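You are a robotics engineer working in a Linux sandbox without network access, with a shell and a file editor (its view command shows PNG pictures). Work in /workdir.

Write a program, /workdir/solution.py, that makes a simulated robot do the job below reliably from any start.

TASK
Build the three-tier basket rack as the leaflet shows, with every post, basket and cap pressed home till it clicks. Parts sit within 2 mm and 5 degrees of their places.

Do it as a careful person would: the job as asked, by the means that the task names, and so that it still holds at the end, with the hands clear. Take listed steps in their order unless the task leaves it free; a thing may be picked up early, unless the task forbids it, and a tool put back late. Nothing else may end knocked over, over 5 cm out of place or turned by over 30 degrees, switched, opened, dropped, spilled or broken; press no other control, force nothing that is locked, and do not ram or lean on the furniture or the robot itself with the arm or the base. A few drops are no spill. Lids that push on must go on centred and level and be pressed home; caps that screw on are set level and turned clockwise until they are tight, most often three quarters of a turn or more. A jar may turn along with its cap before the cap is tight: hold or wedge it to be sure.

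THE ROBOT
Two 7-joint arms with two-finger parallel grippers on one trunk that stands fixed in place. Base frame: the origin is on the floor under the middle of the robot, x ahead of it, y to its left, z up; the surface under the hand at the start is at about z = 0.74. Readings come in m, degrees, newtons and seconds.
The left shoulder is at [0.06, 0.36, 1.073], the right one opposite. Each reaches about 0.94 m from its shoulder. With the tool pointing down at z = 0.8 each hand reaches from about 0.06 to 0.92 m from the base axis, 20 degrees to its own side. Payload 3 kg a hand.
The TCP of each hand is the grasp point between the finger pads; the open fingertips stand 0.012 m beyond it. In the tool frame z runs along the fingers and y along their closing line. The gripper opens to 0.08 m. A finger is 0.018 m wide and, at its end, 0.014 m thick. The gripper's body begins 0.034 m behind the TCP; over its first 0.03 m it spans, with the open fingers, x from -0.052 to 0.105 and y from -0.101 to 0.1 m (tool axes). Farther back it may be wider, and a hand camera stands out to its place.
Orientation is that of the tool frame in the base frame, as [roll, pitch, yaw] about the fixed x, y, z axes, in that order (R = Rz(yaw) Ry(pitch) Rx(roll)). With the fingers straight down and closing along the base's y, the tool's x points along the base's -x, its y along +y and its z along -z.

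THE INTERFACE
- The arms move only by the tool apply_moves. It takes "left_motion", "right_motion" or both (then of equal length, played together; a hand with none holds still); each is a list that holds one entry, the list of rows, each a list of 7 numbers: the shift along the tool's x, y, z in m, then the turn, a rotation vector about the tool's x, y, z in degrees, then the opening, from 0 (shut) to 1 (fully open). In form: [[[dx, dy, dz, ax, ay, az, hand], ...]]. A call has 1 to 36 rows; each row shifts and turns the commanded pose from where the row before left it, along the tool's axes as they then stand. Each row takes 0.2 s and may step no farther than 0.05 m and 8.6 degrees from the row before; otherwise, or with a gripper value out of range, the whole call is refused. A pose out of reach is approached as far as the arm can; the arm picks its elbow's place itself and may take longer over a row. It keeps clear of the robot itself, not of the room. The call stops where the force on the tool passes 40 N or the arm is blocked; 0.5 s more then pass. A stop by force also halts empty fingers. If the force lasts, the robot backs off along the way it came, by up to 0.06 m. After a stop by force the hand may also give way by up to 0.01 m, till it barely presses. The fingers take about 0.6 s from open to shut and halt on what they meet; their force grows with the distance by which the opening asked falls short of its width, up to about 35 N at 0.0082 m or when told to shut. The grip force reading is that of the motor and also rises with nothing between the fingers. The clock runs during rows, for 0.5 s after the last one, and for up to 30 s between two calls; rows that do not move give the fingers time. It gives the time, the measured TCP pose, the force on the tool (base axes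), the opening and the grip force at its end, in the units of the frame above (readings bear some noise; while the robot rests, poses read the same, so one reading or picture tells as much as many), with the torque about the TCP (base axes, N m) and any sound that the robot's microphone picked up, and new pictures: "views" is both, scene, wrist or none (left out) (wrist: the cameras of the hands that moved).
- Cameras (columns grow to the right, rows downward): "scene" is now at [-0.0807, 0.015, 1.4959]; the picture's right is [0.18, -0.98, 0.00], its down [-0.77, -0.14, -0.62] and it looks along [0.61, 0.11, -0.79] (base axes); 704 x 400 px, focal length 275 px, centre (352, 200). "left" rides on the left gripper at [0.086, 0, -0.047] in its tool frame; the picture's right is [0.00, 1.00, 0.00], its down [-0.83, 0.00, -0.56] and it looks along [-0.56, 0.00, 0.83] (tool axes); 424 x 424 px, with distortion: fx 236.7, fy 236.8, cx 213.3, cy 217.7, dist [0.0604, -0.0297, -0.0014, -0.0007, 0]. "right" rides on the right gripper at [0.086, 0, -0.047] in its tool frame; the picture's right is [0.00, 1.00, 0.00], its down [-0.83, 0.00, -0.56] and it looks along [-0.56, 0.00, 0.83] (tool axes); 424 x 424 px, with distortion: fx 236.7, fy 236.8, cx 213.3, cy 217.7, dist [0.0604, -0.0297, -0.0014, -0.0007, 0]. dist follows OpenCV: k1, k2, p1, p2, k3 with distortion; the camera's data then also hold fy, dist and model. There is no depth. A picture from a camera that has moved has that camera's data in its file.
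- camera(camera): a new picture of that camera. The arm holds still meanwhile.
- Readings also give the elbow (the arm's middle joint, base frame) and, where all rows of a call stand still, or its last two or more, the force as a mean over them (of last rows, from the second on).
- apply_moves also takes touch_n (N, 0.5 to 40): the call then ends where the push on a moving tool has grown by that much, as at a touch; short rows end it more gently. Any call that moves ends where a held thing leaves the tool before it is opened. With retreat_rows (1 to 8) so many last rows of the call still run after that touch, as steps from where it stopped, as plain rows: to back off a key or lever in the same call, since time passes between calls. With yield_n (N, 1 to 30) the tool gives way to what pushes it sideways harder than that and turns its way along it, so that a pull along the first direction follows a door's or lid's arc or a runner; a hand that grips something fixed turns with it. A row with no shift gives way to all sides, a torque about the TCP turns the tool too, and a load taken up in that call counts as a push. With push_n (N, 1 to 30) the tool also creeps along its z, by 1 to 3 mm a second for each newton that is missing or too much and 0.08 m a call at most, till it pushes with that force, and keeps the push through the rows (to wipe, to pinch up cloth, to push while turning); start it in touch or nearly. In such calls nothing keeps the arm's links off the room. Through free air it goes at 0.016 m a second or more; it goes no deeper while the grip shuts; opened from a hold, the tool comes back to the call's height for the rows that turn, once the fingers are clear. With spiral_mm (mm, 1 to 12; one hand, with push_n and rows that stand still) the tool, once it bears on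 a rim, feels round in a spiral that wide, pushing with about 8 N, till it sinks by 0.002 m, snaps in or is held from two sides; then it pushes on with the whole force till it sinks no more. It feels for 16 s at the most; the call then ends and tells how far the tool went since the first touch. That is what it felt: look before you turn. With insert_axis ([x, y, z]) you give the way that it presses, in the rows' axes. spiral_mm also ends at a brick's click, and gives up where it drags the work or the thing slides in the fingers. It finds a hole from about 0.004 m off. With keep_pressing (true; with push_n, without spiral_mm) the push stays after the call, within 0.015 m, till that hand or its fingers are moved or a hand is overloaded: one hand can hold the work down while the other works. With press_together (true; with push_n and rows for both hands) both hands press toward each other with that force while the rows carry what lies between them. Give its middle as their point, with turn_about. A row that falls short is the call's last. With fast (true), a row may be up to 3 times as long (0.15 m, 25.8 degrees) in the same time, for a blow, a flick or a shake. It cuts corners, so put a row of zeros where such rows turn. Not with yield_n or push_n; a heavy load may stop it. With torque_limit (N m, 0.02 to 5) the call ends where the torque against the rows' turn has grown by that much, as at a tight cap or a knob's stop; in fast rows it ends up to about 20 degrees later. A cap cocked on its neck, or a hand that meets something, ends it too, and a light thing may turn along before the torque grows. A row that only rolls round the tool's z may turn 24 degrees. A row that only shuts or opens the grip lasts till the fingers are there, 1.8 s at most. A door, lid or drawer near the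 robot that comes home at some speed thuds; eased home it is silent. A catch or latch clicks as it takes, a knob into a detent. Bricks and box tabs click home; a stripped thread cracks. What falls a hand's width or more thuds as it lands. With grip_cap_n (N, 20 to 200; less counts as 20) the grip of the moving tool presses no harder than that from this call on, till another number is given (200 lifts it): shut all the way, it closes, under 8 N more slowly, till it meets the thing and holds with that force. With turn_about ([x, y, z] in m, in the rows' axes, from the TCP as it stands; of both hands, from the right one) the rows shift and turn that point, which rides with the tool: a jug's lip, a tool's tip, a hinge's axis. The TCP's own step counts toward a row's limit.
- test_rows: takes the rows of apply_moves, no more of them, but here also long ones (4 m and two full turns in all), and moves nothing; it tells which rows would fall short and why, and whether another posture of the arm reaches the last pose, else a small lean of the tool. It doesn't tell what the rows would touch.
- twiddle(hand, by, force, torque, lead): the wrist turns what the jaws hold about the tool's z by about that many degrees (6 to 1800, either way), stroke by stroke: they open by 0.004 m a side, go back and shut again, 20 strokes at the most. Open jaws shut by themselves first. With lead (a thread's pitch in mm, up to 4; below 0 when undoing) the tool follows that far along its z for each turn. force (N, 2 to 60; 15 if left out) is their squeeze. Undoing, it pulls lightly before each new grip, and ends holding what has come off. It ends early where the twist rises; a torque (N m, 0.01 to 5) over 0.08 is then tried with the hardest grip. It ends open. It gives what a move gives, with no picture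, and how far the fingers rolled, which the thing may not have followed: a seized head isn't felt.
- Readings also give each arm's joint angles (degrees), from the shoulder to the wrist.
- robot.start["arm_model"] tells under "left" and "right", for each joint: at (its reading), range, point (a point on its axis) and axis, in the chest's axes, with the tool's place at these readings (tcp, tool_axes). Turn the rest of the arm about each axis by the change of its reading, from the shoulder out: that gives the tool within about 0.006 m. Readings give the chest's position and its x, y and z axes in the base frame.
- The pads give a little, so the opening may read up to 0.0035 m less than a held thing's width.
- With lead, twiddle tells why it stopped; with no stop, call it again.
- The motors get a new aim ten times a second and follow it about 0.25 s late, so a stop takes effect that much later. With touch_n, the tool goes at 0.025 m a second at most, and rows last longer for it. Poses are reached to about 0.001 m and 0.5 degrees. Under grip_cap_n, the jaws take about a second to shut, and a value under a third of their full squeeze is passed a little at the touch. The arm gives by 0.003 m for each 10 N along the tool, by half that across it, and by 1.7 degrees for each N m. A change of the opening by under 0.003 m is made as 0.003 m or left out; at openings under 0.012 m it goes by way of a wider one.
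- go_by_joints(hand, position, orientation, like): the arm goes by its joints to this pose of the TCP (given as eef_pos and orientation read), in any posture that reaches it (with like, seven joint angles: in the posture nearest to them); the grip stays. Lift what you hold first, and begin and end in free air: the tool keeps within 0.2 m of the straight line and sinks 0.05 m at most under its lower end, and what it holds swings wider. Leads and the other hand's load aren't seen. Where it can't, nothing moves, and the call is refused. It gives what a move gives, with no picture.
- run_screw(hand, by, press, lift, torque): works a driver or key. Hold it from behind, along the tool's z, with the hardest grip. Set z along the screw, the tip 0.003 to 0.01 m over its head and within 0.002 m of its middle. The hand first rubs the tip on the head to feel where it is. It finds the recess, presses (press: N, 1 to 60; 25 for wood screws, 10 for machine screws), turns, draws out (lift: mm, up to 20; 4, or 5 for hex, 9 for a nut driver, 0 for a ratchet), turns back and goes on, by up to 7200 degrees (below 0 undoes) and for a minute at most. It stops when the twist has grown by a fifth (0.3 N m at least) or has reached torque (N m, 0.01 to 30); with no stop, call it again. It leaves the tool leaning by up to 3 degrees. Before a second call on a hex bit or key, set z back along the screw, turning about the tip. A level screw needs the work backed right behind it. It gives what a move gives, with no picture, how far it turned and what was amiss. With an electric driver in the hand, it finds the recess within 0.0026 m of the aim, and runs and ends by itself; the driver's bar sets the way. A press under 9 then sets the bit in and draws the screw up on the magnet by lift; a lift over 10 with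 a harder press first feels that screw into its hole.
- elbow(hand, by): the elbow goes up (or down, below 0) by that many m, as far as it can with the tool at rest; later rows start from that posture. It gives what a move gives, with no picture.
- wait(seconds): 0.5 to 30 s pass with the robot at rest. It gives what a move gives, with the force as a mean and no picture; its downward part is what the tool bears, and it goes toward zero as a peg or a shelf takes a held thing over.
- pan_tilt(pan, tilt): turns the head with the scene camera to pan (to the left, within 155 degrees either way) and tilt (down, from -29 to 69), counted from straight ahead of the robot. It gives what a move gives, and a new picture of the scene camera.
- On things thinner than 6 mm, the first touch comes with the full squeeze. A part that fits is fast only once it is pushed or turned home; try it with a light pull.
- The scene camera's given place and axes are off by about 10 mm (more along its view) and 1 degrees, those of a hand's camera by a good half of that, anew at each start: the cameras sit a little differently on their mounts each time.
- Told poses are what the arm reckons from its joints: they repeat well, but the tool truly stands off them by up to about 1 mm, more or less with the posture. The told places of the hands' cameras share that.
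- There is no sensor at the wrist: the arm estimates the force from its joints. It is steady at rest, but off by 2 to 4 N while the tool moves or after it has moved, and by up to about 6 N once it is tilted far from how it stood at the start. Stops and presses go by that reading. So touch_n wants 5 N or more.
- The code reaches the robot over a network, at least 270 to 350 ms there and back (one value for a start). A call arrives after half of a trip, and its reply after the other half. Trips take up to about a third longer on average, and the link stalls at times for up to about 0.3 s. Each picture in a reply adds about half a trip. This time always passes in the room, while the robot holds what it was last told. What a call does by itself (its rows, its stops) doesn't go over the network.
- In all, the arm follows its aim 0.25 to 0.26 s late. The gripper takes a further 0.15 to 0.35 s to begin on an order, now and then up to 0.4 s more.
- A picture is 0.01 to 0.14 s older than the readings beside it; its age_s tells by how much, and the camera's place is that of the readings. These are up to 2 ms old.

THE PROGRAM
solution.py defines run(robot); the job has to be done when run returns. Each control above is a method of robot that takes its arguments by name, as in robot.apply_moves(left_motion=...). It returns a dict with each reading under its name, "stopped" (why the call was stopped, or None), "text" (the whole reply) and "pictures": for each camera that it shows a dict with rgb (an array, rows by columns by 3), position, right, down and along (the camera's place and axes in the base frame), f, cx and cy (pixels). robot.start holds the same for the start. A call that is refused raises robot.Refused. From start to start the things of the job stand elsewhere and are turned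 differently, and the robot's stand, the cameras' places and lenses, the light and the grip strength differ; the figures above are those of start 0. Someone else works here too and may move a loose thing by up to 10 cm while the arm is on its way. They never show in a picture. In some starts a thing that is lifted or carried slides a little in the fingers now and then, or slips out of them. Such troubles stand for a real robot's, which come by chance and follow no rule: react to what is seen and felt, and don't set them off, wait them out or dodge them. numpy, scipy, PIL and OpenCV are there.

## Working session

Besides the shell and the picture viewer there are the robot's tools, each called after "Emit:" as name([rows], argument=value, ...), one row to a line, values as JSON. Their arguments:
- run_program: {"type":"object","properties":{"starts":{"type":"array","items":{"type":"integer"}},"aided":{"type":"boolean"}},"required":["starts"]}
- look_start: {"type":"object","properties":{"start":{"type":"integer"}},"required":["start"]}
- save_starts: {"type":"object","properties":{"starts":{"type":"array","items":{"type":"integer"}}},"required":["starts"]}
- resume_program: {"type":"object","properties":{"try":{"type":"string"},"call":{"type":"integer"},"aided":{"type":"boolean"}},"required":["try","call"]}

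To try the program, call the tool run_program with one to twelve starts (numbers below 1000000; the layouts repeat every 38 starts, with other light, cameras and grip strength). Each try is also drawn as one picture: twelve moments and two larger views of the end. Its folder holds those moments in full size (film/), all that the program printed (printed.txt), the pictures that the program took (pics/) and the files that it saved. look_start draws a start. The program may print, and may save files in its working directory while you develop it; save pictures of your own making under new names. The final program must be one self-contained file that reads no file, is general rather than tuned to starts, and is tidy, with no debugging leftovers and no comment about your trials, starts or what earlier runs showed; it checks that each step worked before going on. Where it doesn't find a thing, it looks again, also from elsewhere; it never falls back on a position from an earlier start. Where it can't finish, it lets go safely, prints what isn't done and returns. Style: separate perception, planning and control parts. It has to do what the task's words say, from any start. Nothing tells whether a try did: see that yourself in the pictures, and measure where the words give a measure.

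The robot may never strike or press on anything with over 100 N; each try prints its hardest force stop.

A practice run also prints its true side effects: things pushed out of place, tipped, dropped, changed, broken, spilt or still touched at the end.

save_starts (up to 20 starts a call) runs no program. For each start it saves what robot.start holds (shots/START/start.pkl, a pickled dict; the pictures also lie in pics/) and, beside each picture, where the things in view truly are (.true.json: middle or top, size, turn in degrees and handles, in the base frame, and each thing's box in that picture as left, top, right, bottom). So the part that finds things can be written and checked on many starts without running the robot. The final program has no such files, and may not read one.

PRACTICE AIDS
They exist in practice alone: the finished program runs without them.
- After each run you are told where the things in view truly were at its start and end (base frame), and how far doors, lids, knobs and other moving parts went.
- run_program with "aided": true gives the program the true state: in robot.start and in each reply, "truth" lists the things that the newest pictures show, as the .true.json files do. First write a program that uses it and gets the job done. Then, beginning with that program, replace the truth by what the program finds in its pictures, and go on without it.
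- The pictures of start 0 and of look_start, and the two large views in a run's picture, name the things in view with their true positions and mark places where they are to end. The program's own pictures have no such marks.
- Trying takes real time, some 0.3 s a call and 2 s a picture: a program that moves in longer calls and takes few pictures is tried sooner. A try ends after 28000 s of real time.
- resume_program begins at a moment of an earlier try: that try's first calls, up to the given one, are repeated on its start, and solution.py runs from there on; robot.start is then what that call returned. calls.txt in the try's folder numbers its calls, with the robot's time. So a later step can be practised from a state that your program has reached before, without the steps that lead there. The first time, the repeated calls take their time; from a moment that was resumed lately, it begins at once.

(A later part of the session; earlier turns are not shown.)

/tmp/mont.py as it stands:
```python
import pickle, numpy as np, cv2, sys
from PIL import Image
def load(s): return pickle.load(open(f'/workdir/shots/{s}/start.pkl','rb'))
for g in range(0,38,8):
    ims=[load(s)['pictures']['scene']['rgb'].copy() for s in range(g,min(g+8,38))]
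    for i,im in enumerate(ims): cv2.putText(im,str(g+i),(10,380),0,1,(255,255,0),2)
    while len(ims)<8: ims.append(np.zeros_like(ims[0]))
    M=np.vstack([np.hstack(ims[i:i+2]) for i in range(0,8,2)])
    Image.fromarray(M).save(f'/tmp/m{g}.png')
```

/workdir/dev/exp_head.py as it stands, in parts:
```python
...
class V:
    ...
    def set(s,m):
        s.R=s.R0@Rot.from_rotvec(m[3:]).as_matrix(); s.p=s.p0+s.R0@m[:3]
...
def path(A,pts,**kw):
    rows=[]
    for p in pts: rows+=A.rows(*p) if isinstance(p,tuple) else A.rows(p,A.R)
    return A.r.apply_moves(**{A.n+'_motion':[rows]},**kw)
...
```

View /tmp/a.png

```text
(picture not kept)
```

```bash
cd /workdir; cat > /tmp/t.py <<'EOF'
import sys; sys.path.insert(0,'/workdir/dev')
from grid import *
import pickle
rows=[]
for s in range(38):
    d=pickle.load(open(f'shots/{s}/start.pkl','rb'))
    for c in['left','right']:
        im=d['pictures'][c]['rgb']; hsv=cv2.cvtColor(im.astype(np.float32)/255,cv2.COLOR_RGB2HSV); v=V(d['pictures'][c])
        a=im.astype(float)+1; lr=np.log(a[...,0]/a[...,1]); lb=np.log(a[...,2]/a[...,1])
        top=np.zeros(im.shape[:2],bool); top[:270]=1
        wood=top&(hsv[...,0]>15)&(hsv[...,0]<40)&(hsv[...,1]>.3)
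        o=[s,c=='right',np.median(lr[wood]),np.median(lb[wood]),np.median(a[...,1][wood])]
        th=json.load(open(f'shots/{s}/pics/000_{c}.true.json'))['things']
        for n,sel in[('post',lambda:(hsv[...,1]<.25)&(hsv[...,2]>.15)),('yellow',lambda:(hsv[...,0]>41)&(hsv[...,0]<70)&(hsv[...,1]>.3)),('pink',lambda:(hsv[...,0]>300)),('blue',lambda:(hsv[...,0]>190)&(hsv[...,0]<240)&(hsv[...,1]>.3))]:
            m=np.zeros_like(top)
            for t in th:
                if n in t['name']: l,u,r,b=t['box']; m[max(u,0):b,max(l,0):r]=1
            m&=sel(); o+=[np.median(lr[m]),np.median(lb[m])] if m.sum()>60 else [np.nan]*2
        rows.append(o)
R=np.array(rows,float)
for i,n in zip([2,5,7,9,11],['wood','post','yellow','pink','blue']):
    print(n,'lr',np.nanpercentile(R[:,i],[0,10,50,90,100]).round(2),'lb',np.nanpercentile(R[:,i+1],[0,10,50,90,100]).round(2))
print(np.percentile(R[:,4],[0,10,50,90,100]))
d=[pickle.load(open(f'shots/{s}/start.pkl','rb')) for s in range(38)]
print('f',[(min(x['pictures']['left'][k] for x in d),max(x['pictures']['left'][k] for x in d)) for k in('f','cx','cy')], np.ptp([x['pictures']['left']['dist'] for x in d],axis=0))
for k in['left_eef_pos','right_eef_pos','left_orientation']: a=np.array([x[k] for x in d]); print(k,a.min(0),a.max(0))
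print(set(tuple(np.round(x['arm_model']['left']['point'][0],3)) for x in d), set(round(x['chest position'][2],3) for x in d))
ims=[cv2.resize(x['pictures']['scene']['rgb'][40:300,90:610],(364,182),interpolation=cv2.INTER_AREA) for x in d[8:38]]
Image.fromarray(np.vstack([np.hstack(ims[i:i+5]) for i in range(0,30,5)])).save('/tmp/a.png')
EOF
python3 /tmp/t.py
```

```text
Traceback (most recent call last):
  File "/tmp/t.py", line 17, in <module>
    if n in t['name']: l,u,r,b=t['box']; m[max(u,0):b,max(l,0):r]=1
                               ~^^^^^^^
KeyError: 'box'
```

View /tmp/a.png

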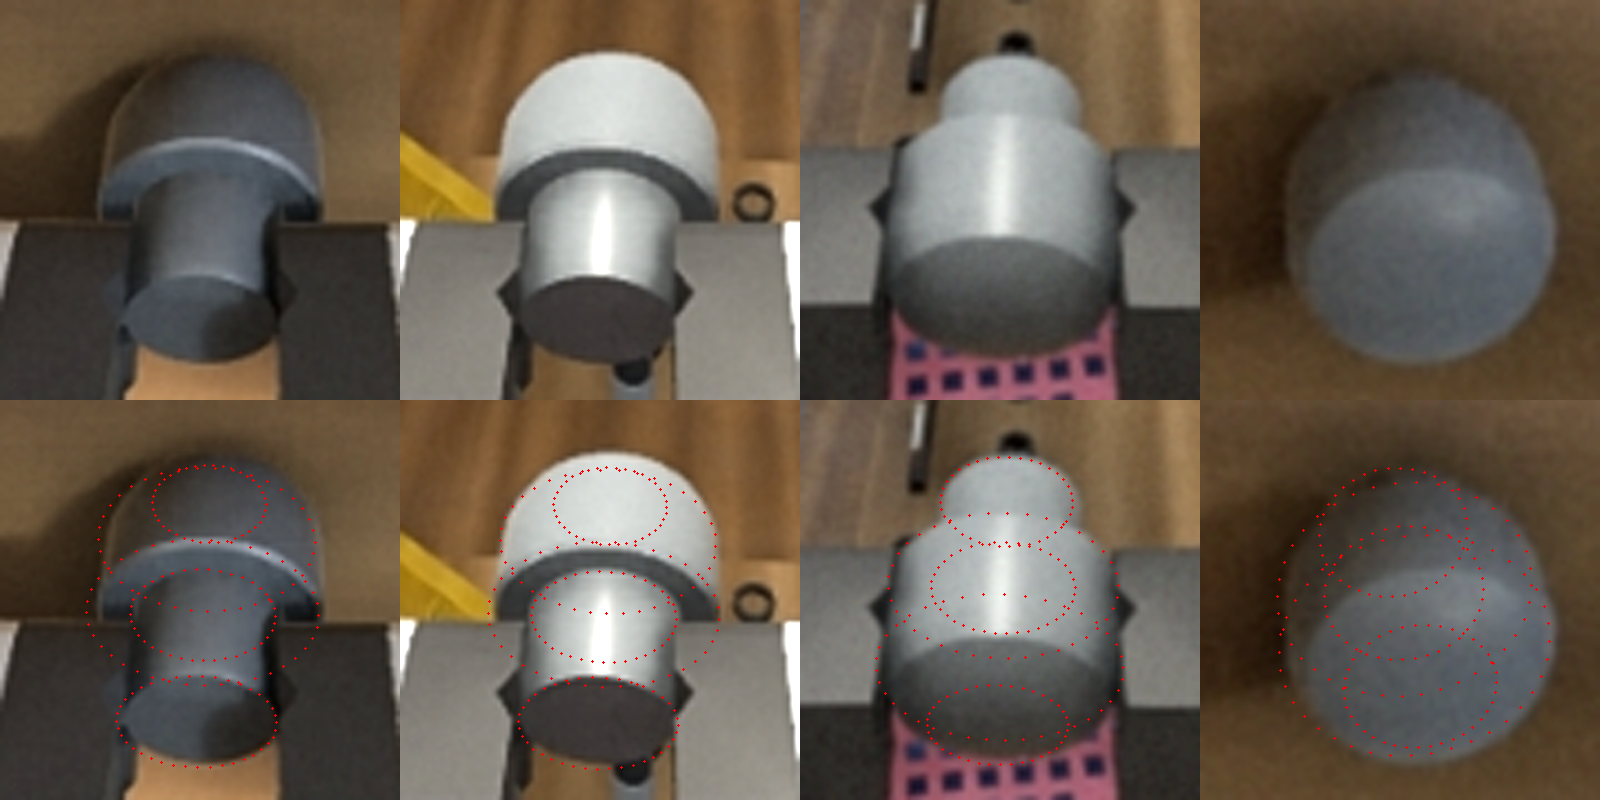

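```bash
cd /workdir; ls; ls dev runs; cat dev/base.py dev/cam.py dev/grid.py
```

```text
dev
pics
runs
shots
solution.py
start0
dev:
base.py
cam.py
exp_head.py
grid.py
mont.py

runs:
002_start1
004_start0
005_start0
006_start0
007_start0
008_start0
009_start0
010_start0
011_start0
012_start0
013_start0
014_start0
015_start0
import numpy as np, cv2, json
from scipy.spatial.transform import Rotation as Rot
from PIL import Image

CAM_OFF=np.array([0.086,0,-0.047])
def rpy(o): return Rot.from_euler('xyz',o,degrees=True).as_matrix()
def down(yaw=0.0):
    return Rot.from_euler('z',yaw,degrees=True).as_matrix()@np.diag([-1.,1,-1])
class Arm:
    def __init__(s,robot,name):
        s.r=robot; s.n=name; s.last=robot.start; s.sync(robot.start); s.g=min(1,robot.start[name+'_finger_gap']/0.08)
    def sync(s,rep):
        s.p=np.array(rep[s.n+'_eef_pos']); s.R=rpy(rep[s.n+'_orientation'])
    def rows(s,p,R,g=None,step=0.045,ang=8):
        p=np.array(p,float)
        rv=Rot.from_matrix(s.R.T@R).as_rotvec()
        n=max(1,int(np.ceil(np.linalg.norm(p-s.p)/step)),int(np.ceil(np.degrees(np.linalg.norm(rv))/ang)))
        d=(p-s.p)/n; out=[]; Rc=s.R.copy(); dR=Rot.from_rotvec(rv/n).as_matrix()
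        if g is not None: s.g=g
        for i in range(n):
            out.append([*map(float,Rc.T@d),*map(float,np.degrees(rv/n)),float(s.g)]); Rc=Rc@dR
        s.p=p; s.R=R
        return out
    def go(s,p,R=None,g=None,step=0.045,ang=8,hold=0,**kw):
        rows=s.rows(p,s.R if R is None else R,g,step,ang)+[[0,0,0,0,0,0,float(s.g)]]*hold
        for i in range(0,len(rows),36):
            k=dict(kw)
            if i+36<len(rows): k.pop('views',None)
            rep=s.r.apply_moves(**{s.n+'_motion':[rows[i:i+36]]},**k)
            if rep['stopped']: 
                print('STOP',rep['stopped']); s.sync(rep); break
        s.last=rep
        return rep
    def look(s,target,dist,direction,yaw_ref=None,**kw):
        # camera looks along direction at target
        a=np.array(direction,float); a/=np.linalg.norm(a)
        right=np.array([0,1.,0]) if yaw_ref is None else np.array(yaw_ref,float)
        right=right-a*(a@right); right/=np.linalg.norm(right)
        dn=np.cross(a,right)
        C=np.column_stack([right,dn,a])
        Ct=np.column_stack([[0,1,0],[-0.8261,0,-0.5635],[-0.5635,0,0.8261]])
        R=Rot.from_matrix(C@Ct.T).as_matrix()
        p=np.array(target)-a*dist-R@CAM_OFF
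        return s.go(p,R,views='wrist',**kw)
KEYS=('clock','left_','right_','chest','head','left joints','right joints')
def show(tag,rep,n):
    extra=[l for l in rep['text'].split('\n') if not l.startswith(KEYS)]
    print(tag,rep['clock'],np.round(np.array(rep[n+'_eef_pos'])*1e3,1),rep[n+'_orientation'],'F',rep[n+'_ft_force'],'T',rep[n+'_wrist_torque'],'gap',rep[n+'_finger_gap'],rep['stopped'],extra,[k for k in rep if not k.startswith(KEYS) and k not in('stopped','text','pictures','truth')])
def still(A,n=1,**kw):
    rep=A.r.apply_moves(**{A.n+'_motion':[[[0,0,0,0,0,0,A.g]]*n]},**kw); A.sync(rep); return rep
import numpy as np, cv2, json, glob
from scipy.spatial.transform import Rotation as Rot
from scipy.optimize import least_squares
from scipy import ndimage
from PIL import Image
def loadpic(f):
    d=json.load(open(f[:-4]+'.json')); d['rgb']=np.array(Image.open(f).convert('RGB')); return d
class V:
    def __init__(s,pic,name=None):
        s.rgb=pic['rgb']; s.name=name
        s.R0=Rot.from_matrix(np.column_stack([pic['right'],pic['down'],pic['along']])).as_matrix(); s.p0=np.array(pic['position'],float)
        s.f=np.array([pic['f'],pic.get('fy',pic['f'])]); s.c=np.array([pic['cx'],pic['cy']]); s.k=np.array(pic.get('dist',[0]*5),float)
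        s.set(np.zeros(6))
    def set(s,m):
        s.R=s.R0@Rot.from_rotvec(m[3:]).as_matrix(); s.p=s.p0+s.R0@m[:3]
    def proj(s,P):
        q=(np.asarray(P,float)-s.p)@s.R; x=q[...,0]/q[...,2]; y=q[...,1]/q[...,2]; r=x*x+y*y; k=s.k
        g=1+k[0]*r+k[1]*r*r
        return np.stack([x*g+2*k[2]*x*y+k[3]*(r+2*x*x), y*g+k[2]*(r+2*y*y)+2*k[3]*x*y],-1)*s.f+s.c
    def ray(s,uv):
        K=np.array([[s.f[0],0,s.c[0]],[0,s.f[1],s.c[1]],[0,0,1]])
        n=cv2.undistortPoints(np.asarray(uv,float).reshape(-1,1,2),K,s.k).reshape(-1,2)
        return np.column_stack([n,np.ones(len(n))])@s.R.T
    def warp(s,img,T,xs,ys,z):
        X,Y=np.meshgrid(xs,ys); P=np.stack([X,Y,np.full_like(X,z)],-1)@T[:3,:3].T+T[:3,3]
        uv=s.proj(P).astype(np.float32)
        return cv2.remap(img,uv[...,0],uv[...,1],cv2.INTER_CUBIC)
def pose(p,rv):
    T=np.eye(4); T[:3,:3]=Rot.from_rotvec(rv).as_matrix(); T[:3,3]=p; return T
from cam import *
W={'blue':np.array([-1,0,1.]),'pink':np.array([1,-2,1.]),'yellow':np.array([-1,2,-1.])}
IJ=np.array([(i,j) for i in np.arange(13)-6 for j in np.arange(8)-3.5 if not(i==0 and abs(j)<1)])
RES=.0005
XS=np.arange(-210,211)*RES; YS=np.arange(-150,151)*RES
def response(v,T,col):
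    a=v.rgb.astype(np.float32); ft=(a@W[col].astype(np.float32))/(a.sum(2)+40)
    w=v.warp(ft,T,XS,YS,0)
    return cv2.GaussianBlur(w,(0,0),11)-cv2.GaussianBlur(w,(0,0),4.5)
def coarse(v,T,col,pitch):
    r=response(v,T,col); best=(-1e9,)
    G=IJ*pitch
    for sc in np.arange(.94,1.061,.015):
      for yaw in np.radians(np.arange(-4,4.1,1)):
        c,s=np.cos(yaw),np.sin(yaw); g=sc*G@np.array([[c,s],[-s,c]])
        i=np.round(g/RES).astype(int)+[210,150]
        acc=sum(r[y-20:y+21,x-20:x+21] for x,y in i)
        k=np.unravel_index(acc.argmax(),acc.shape)
        if acc.max()>best[0]: best=(acc.max(),g+(np.array(k[::-1])-20)*RES)
    return r,best[1]
def peaks(v,T,r,g):
    out=[];val=[]
    for x,y in np.round(g/RES).astype(int)+[210,150]:
        p=r[y-6:y+7,x-6:x+7]; a,b=np.unravel_index(p.argmax(),p.shape)
        if min(a,b)==0 or max(a,b)==12: out.append([np.nan]*2); val.append(0); continue
        dx=.5*(p[a,b-1]-p[a,b+1])/(p[a,b-1]-2*p[a,b]+p[a,b+1]); dy=.5*(p[a-1,b]-p[a+1,b])/(p[a-1,b]-2*p[a,b]+p[a+1,b])
        out.append([(x+b-6+dx-210)*RES,(y+a-6+dy-150)*RES]); val.append(p[a,b])
    out=np.array(out); val=np.array(val); ok=val>0.4*np.percentile(val,75)
    P=np.column_stack([out,np.zeros(len(out))])@T[:3,:3].T+T[:3,3]
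    return ok,v.proj(P)
PITCH=np.array([.013464,.0132])
GP=np.column_stack([IJ*PITCH,np.zeros(len(IJ))])
def tf(T,P): return np.asarray(P,float)@T[:3,:3].T+T[:3,3]
def pnp(v,T,col,first=False):
    for it in range(3):
        if first and it==0: r,g=coarse(v,T,col,PITCH)
        else: r,g=response(v,T,col),IJ*PITCH
        ok,uv=peaks(v,T,r,g)
        x=least_squares(lambda x:(v.proj(tf(T@pose(x[:3],x[3:]),GP))-uv)[ok].ravel(),np.zeros(6),loss='soft_l1',f_scale=.4,x_scale=1e-3).x
        T=T@pose(x[:3],x[3:])
    return T
```

```bash
cd /workdir; cat dev/exp_head.py | tail -80; cat dev/mont.py; ls shots/0 shots/0/pics; cat shots/0/pics/000_scene.true.json | head -c 3500; cat shots/0/pics/000_left.json
```

```text
        q=(np.asarray(P,float)-s.p)@s.R; x=q[...,0]/q[...,2]; y=q[...,1]/q[...,2]; r=x*x+y*y; k=s.k
        g=1+k[0]*r+k[1]*r*r
        return np.stack([x*g+2*k[2]*x*y+k[3]*(r+2*x*x), y*g+k[2]*(r+2*y*y)+2*k[3]*x*y],-1)*s.f+s.c
    def ray(s,uv):
        K=np.array([[s.f[0],0,s.c[0]],[0,s.f[1],s.c[1]],[0,0,1]])
        n=cv2.undistortPoints(np.asarray(uv,float).reshape(-1,1,2),K,s.k).reshape(-1,2)
        return np.column_stack([n,np.ones(len(n))])@s.R.T
    def warp(s,img,T,xs,ys,z):
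        X,Y=np.meshgrid(xs,ys); P=np.stack([X,Y,np.full_like(X,z)],-1)@T[:3,:3].T+T[:3,3]
        uv=s.proj(P).astype(np.float32)
        return cv2.remap(img,uv[...,0],uv[...,1],cv2.INTER_CUBIC)
def pose(p,rv):
    T=np.eye(4); T[:3,:3]=Rot.from_rotvec(rv).as_matrix(); T[:3,3]=p; return T

W={'blue':np.array([-1,0,1.]),'pink':np.array([1,-2,1.]),'yellow':np.array([-1,2,-1.])}
IJ=np.array([(i,j) for i in np.arange(13)-6 for j in np.arange(8)-3.5 if not(i==0 and abs(j)<1)])
RES=.0005
XS=np.arange(-210,211)*RES; YS=np.arange(-150,151)*RES
def response(v,T,col):
    a=v.rgb.astype(np.float32); ft=(a@W[col].astype(np.float32))/(a.sum(2)+40)
    w=v.warp(ft,T,XS,YS,0)
    return cv2.GaussianBlur(w,(0,0),11)-cv2.GaussianBlur(w,(0,0),4.5)
def coarse(v,T,col,pitch):
    r=response(v,T,col); best=(-1e9,)
    G=IJ*pitch
    for sc in np.arange(.94,1.061,.015):
      for yaw in np.radians(np.arange(-4,4.1,1)):
        c,s=np.cos(yaw),np.sin(yaw); g=sc*G@np.array([[c,s],[-s,c]])
        i=np.round(g/RES).astype(int)+[210,150]
        acc=sum(r[y-20:y+21,x-20:x+21] for x,y in i)
        k=np.unravel_index(acc.argmax(),acc.shape)
        if acc.max()>best[0]: best=(acc.max(),g+(np.array(k[::-1])-20)*RES)
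    return r,best[1]
def peaks(v,T,r,g):
    out=[];val=[]
    for x,y in np.round(g/RES).astype(int)+[210,150]:
        p=r[y-6:y+7,x-6:x+7]; a,b=np.unravel_index(p.argmax(),p.shape)
        if min(a,b)==0 or max(a,b)==12: out.append([np.nan]*2); val.append(0); continue
        dx=.5*(p[a,b-1]-p[a,b+1])/(p[a,b-1]-2*p[a,b]+p[a,b+1]); dy=.5*(p[a-1,b]-p[a+1,b])/(p[a-1,b]-2*p[a,b]+p[a+1,b])
        out.append([(x+b-6+dx-210)*RES,(y+a-6+dy-150)*RES]); val.append(p[a,b])
    out=np.array(out); val=np.array(val); ok=val>0.4*np.percentile(val,75)
    P=np.column_stack([out,np.zeros(len(out))])@T[:3,:3].T+T[:3,3]
    return ok,v.proj(P)
PITCH=np.array([.013464,.0132])
GP=np.column_stack([IJ*PITCH,np.zeros(len(IJ))])
def tf(T,P): return np.asarray(P,float)@T[:3,:3].T+T[:3,3]
def pnp(v,T,col,first=False):
    for it in range(3):
        if first and it==0: r,g=coarse(v,T,col,PITCH)
        else: r,g=response(v,T,col),IJ*PITCH
        ok,uv=peaks(v,T,r,g)
        x=least_squares(lambda x:(v.proj(tf(T@pose(x[:3],x[3:]),GP))-uv)[ok].ravel(),np.zeros(6),loss='soft_l1',f_scale=.4,x_scale=1e-3).x
        T=T@pose(x[:3],x[3:])
    return T
MOUNT={'left':np.array([0.004893, -0.002965, -0.002072, 0.002033, -0.001473, -0.006869]),'right':np.array([0.002915, 0.001288, -0.00617, -0.01332, 0.000832, -0.012093])}

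def view(robot,n):
    rep=robot.camera(camera=n); v=V(rep['pictures'][n]); v.set(MOUNT[n]); return v
def tool(rep,n):
    T=np.eye(4); T[:3,:3]=rpy(rep[n+'_orientation']); T[:3,3]=rep[n+'_eef_pos']; return T
def settle(A,p,R,n=3):
    for i in range(n):
        rep=A.go(p,R,hold=1); A.sync(rep)
        e=np.linalg.norm(A.p-p); a=np.degrees(Rot.from_matrix(A.R.T@R).magnitude())
        if e<.0002 and a<.12: break
    print('  settle',i,round(e*1e3,2),round(a,2)); return rep
def pp(T): return (T[:3,3]*1e3).round(1),Rot.from_matrix(T[:3,:3]).as_euler('xyz',degrees=True).round(2)
SOCK=np.array([[sx*.1044,sy*.0623,.044] for sx,sy in[(1,-1),(-1,-1),(1,1),(-1,1)]])
def brief(tag,rep,n): print(tag,rep['clock'],np.round(np.array(rep[n+'_eef_pos'])*1e3,1),rep[n+'_orientation'],'F',rep[n+'_ft_force'],'T',rep[n+'_wrist_torque'],rep[n+'_finger_gap'],bool(rep['stopped']),rep.get('heard',''))
def path(A,pts,**kw):
    rows=[]
    for p in pts: rows+=A.rows(*p) if isinstance(p,tuple) else A.rows(p,A.R)
    return A.r.apply_moves(**{A.n+'_motion':[rows]},**kw)
def touch(A,dz,f,step=.0015):
    p0=A.p.copy(); rep=A.r.apply_moves(**{A.n+'_motion':[A.rows(A.p-[0,0,dz],A.R,step=step)]},touch_n=f)
    if rep['stopped']: A.p=np.r_[p0[:2],rep[A.n+'_eef_pos'][2]]
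    return rep
def dither(A,sink,rad,n=30,turns=3):
    c=A.p.copy(); t=np.arange(1,n+1)/n
    return path(A,[c-[0,0,sink]]+[c+[rad*min(1,1.2*u)*np.cos(u*turns*2*np.pi),rad*min(1,1.2*u)*np.sin(u*turns*2*np.pi),-sink] for u in t]+[c-[0,0,sink]])
import sys,numpy as np,cv2
from PIL import Image
# usage: mont.py out cols scale rot files...
out,cols,sc,rot=sys.argv[1],int(sys.argv[2]),float(sys.argv[3]),int(sys.argv[4])
ims=[]
for f in sys.argv[5:]:
    im=np.array(Image.open(f).convert('RGB'))
    if rot: im=np.ascontiguousarray(im[::-1,::-1])
    im=cv2.resize(im,None,fx=sc,fy=sc,interpolation=cv2.INTER_CUBIC if sc>1 else cv2.INTER_AREA)
    cv2.putText(im,f.split('/')[-1][:-4],(4,14),0,0.5,(255,255,0),1); ims.append(im)
h=max(i.shape[0] for i in ims); w=max(i.shape[1] for i in ims)
ims=[np.pad(i,((0,h-i.shape[0]),(0,w-i.shape[1]),(0,0))) for i in ims]
while len(ims)%cols: ims.append(np.zeros_like(ims[0]))
Image.fromarray(np.vstack([np.hstack(ims[i:i+cols]) for i in range(0,len(ims),cols)])).save(out)
shots/0:
pics
start.pkl

shots/0/pics:
000_left.json
000_left.png
000_left.true.json
000_right.json
000_right.png
000_right.true.json
000_scene.json
000_scene.png
000_scene.true.json
{"time_s": 0.0, "things": [{"name": "footed blue basket", "centre": [0.523, 0.118, 0.767], "size": [0.232, 0.148, 0.054], "yaw": 6.0, "tilt": 0, "foot_top_z": [0.74, 0.794], "box": [327, 158, 374, 220]}, {"name": "white basket divider", "centre": [0.436, 0.405, 0.774], "size": [0.116, 0.002, 0.05], "yaw": -90.0, "tilt": 0, "foot_top_z": [0.749, 0.799], "box": [246, 190, 280, 201]}, {"name": "white basket divider", "centre": [0.447, -0.202, 0.774], "size": [0.116, 0.002, 0.05], "yaw": -91.0, "tilt": 0, "foot_top_z": [0.749, 0.799], "box": [430, 211, 469, 222]}, {"name": "pink basket", "centre": [0.614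, 0.348, 0.772], "size": [0.232, 0.148, 0.046], "yaw": 96.0, "tilt": 0, "foot_top_z": [0.749, 0.795], "box": [258, 142, 328, 177]}, {"name": "yellow basket", "centre": [0.666, -0.257, 0.772], "size": [0.232, 0.148, 0.046], "yaw": 142.0, "tilt": 0, "foot_top_z": [0.749, 0.795], "box": [426, 141, 498, 196]}, {"name": "grey post", "centre": [0.494, 0.495, 0.793], "size": [0.017, 0.017, 0.088], "yaw": 90.0, "tilt": 0, "foot_top_z": [0.749, 0.837], "box": [236, 165, 248, 184]}, {"name": "grey post", "centre": [0.494, 0.435, 0.793], "size": [0.017, 0.017, 0.088], "yaw": 90.0, "tilt": 0, "foot_top_z": [0.749, 0.837], "box": [253, 168, 264, 186]}, {"name": "grey post", "centre": [0.494, 0.375, 0.793], "size": [0.017, 0.017, 0.088], "yaw": 90.0, "tilt": 0, "foot_top_z": [0.749, 0.837], "box": [271, 170, 281, 188]}, {"name": "grey post", "centre": [0.494, 0.315, 0.793], "size": [0.017, 0.017, 0.088], "yaw": 90.0, "tilt": 0, "foot_top_z": [0.749, 0.837], "box": [288, 172, 297, 190]}, {"name": "grey post", "centre": [0.507, -0.114, 0.793], "size": [0.017, 0.017, 0.088], "yaw": 89.0, "tilt": 0, "foot_top_z": [0.749, 0.837], "box": [417, 184, 427, 203]}, {"name": "grey post", "centre": [0.505, -0.174, 0.793], "size": [0.017, 0.017, 0.088], "yaw": 89.0, "tilt": 0, "foot_top_z": [0.749, 0.837], "box": [435, 186, 446, 205]}, {"name": "grey post", "centre": [0.504, -0.234, 0.793], "size": [0.017, 0.017, 0.088], "yaw": 89.0, "tilt": 0, "foot_top_z": [0.749, 0.837], "box": [454, 189, 466, 208]}, {"name": "grey post", "centre": [0.503, -0.294, 0.793], "size": [0.017, 0.017, 0.088], "yaw": 89.0, "tilt": 0, "foot_top_z": [0.749, 0.837], "box": [473, 192, 487, 210]}, {"name": "grey dome cap", "centre": [0.465, 0.575, 0.752], "size": [0.022, 0.022, 0.024], "yaw": -82.0, "tilt": 180, "foot_top_z":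 [0.74, 0.764], "box": [219, 184, 226, 191]}, {"name": "grey dome cap", "centre": [0.385, 0.494, 0.752], "size": [0.022, 0.022, 0.024], "yaw": -176.0, "tilt": 0, "foot_top_z": [0.74, 0.764], "box": [230, 204, 238, 212]}, {"name": "grey dome cap", "centre": [0.389, -0.022, 0.752], "size": [0.022, 0.022, 0.024], "yaw": -16.0, "tilt": 0, "foot_top_z": [0.74, 0.764], "box": [385, 224, 393, 232]}]}{"position": [0.4149, 0.2656, 1.0885], "right": [-0.0014, 1.0, -0.0003], "down": [0.8261, 0.0013, 0.5635], "along": [0.5635, 0.0006, -0.8261], "f": 236.7, "cx": 213.3, "cy": 217.7, "fy": 236.8, "dist": [0.0604, -0.0297, -0.0014, -0.0007, 0], "model": "radial", "age_s": 0.037}
```

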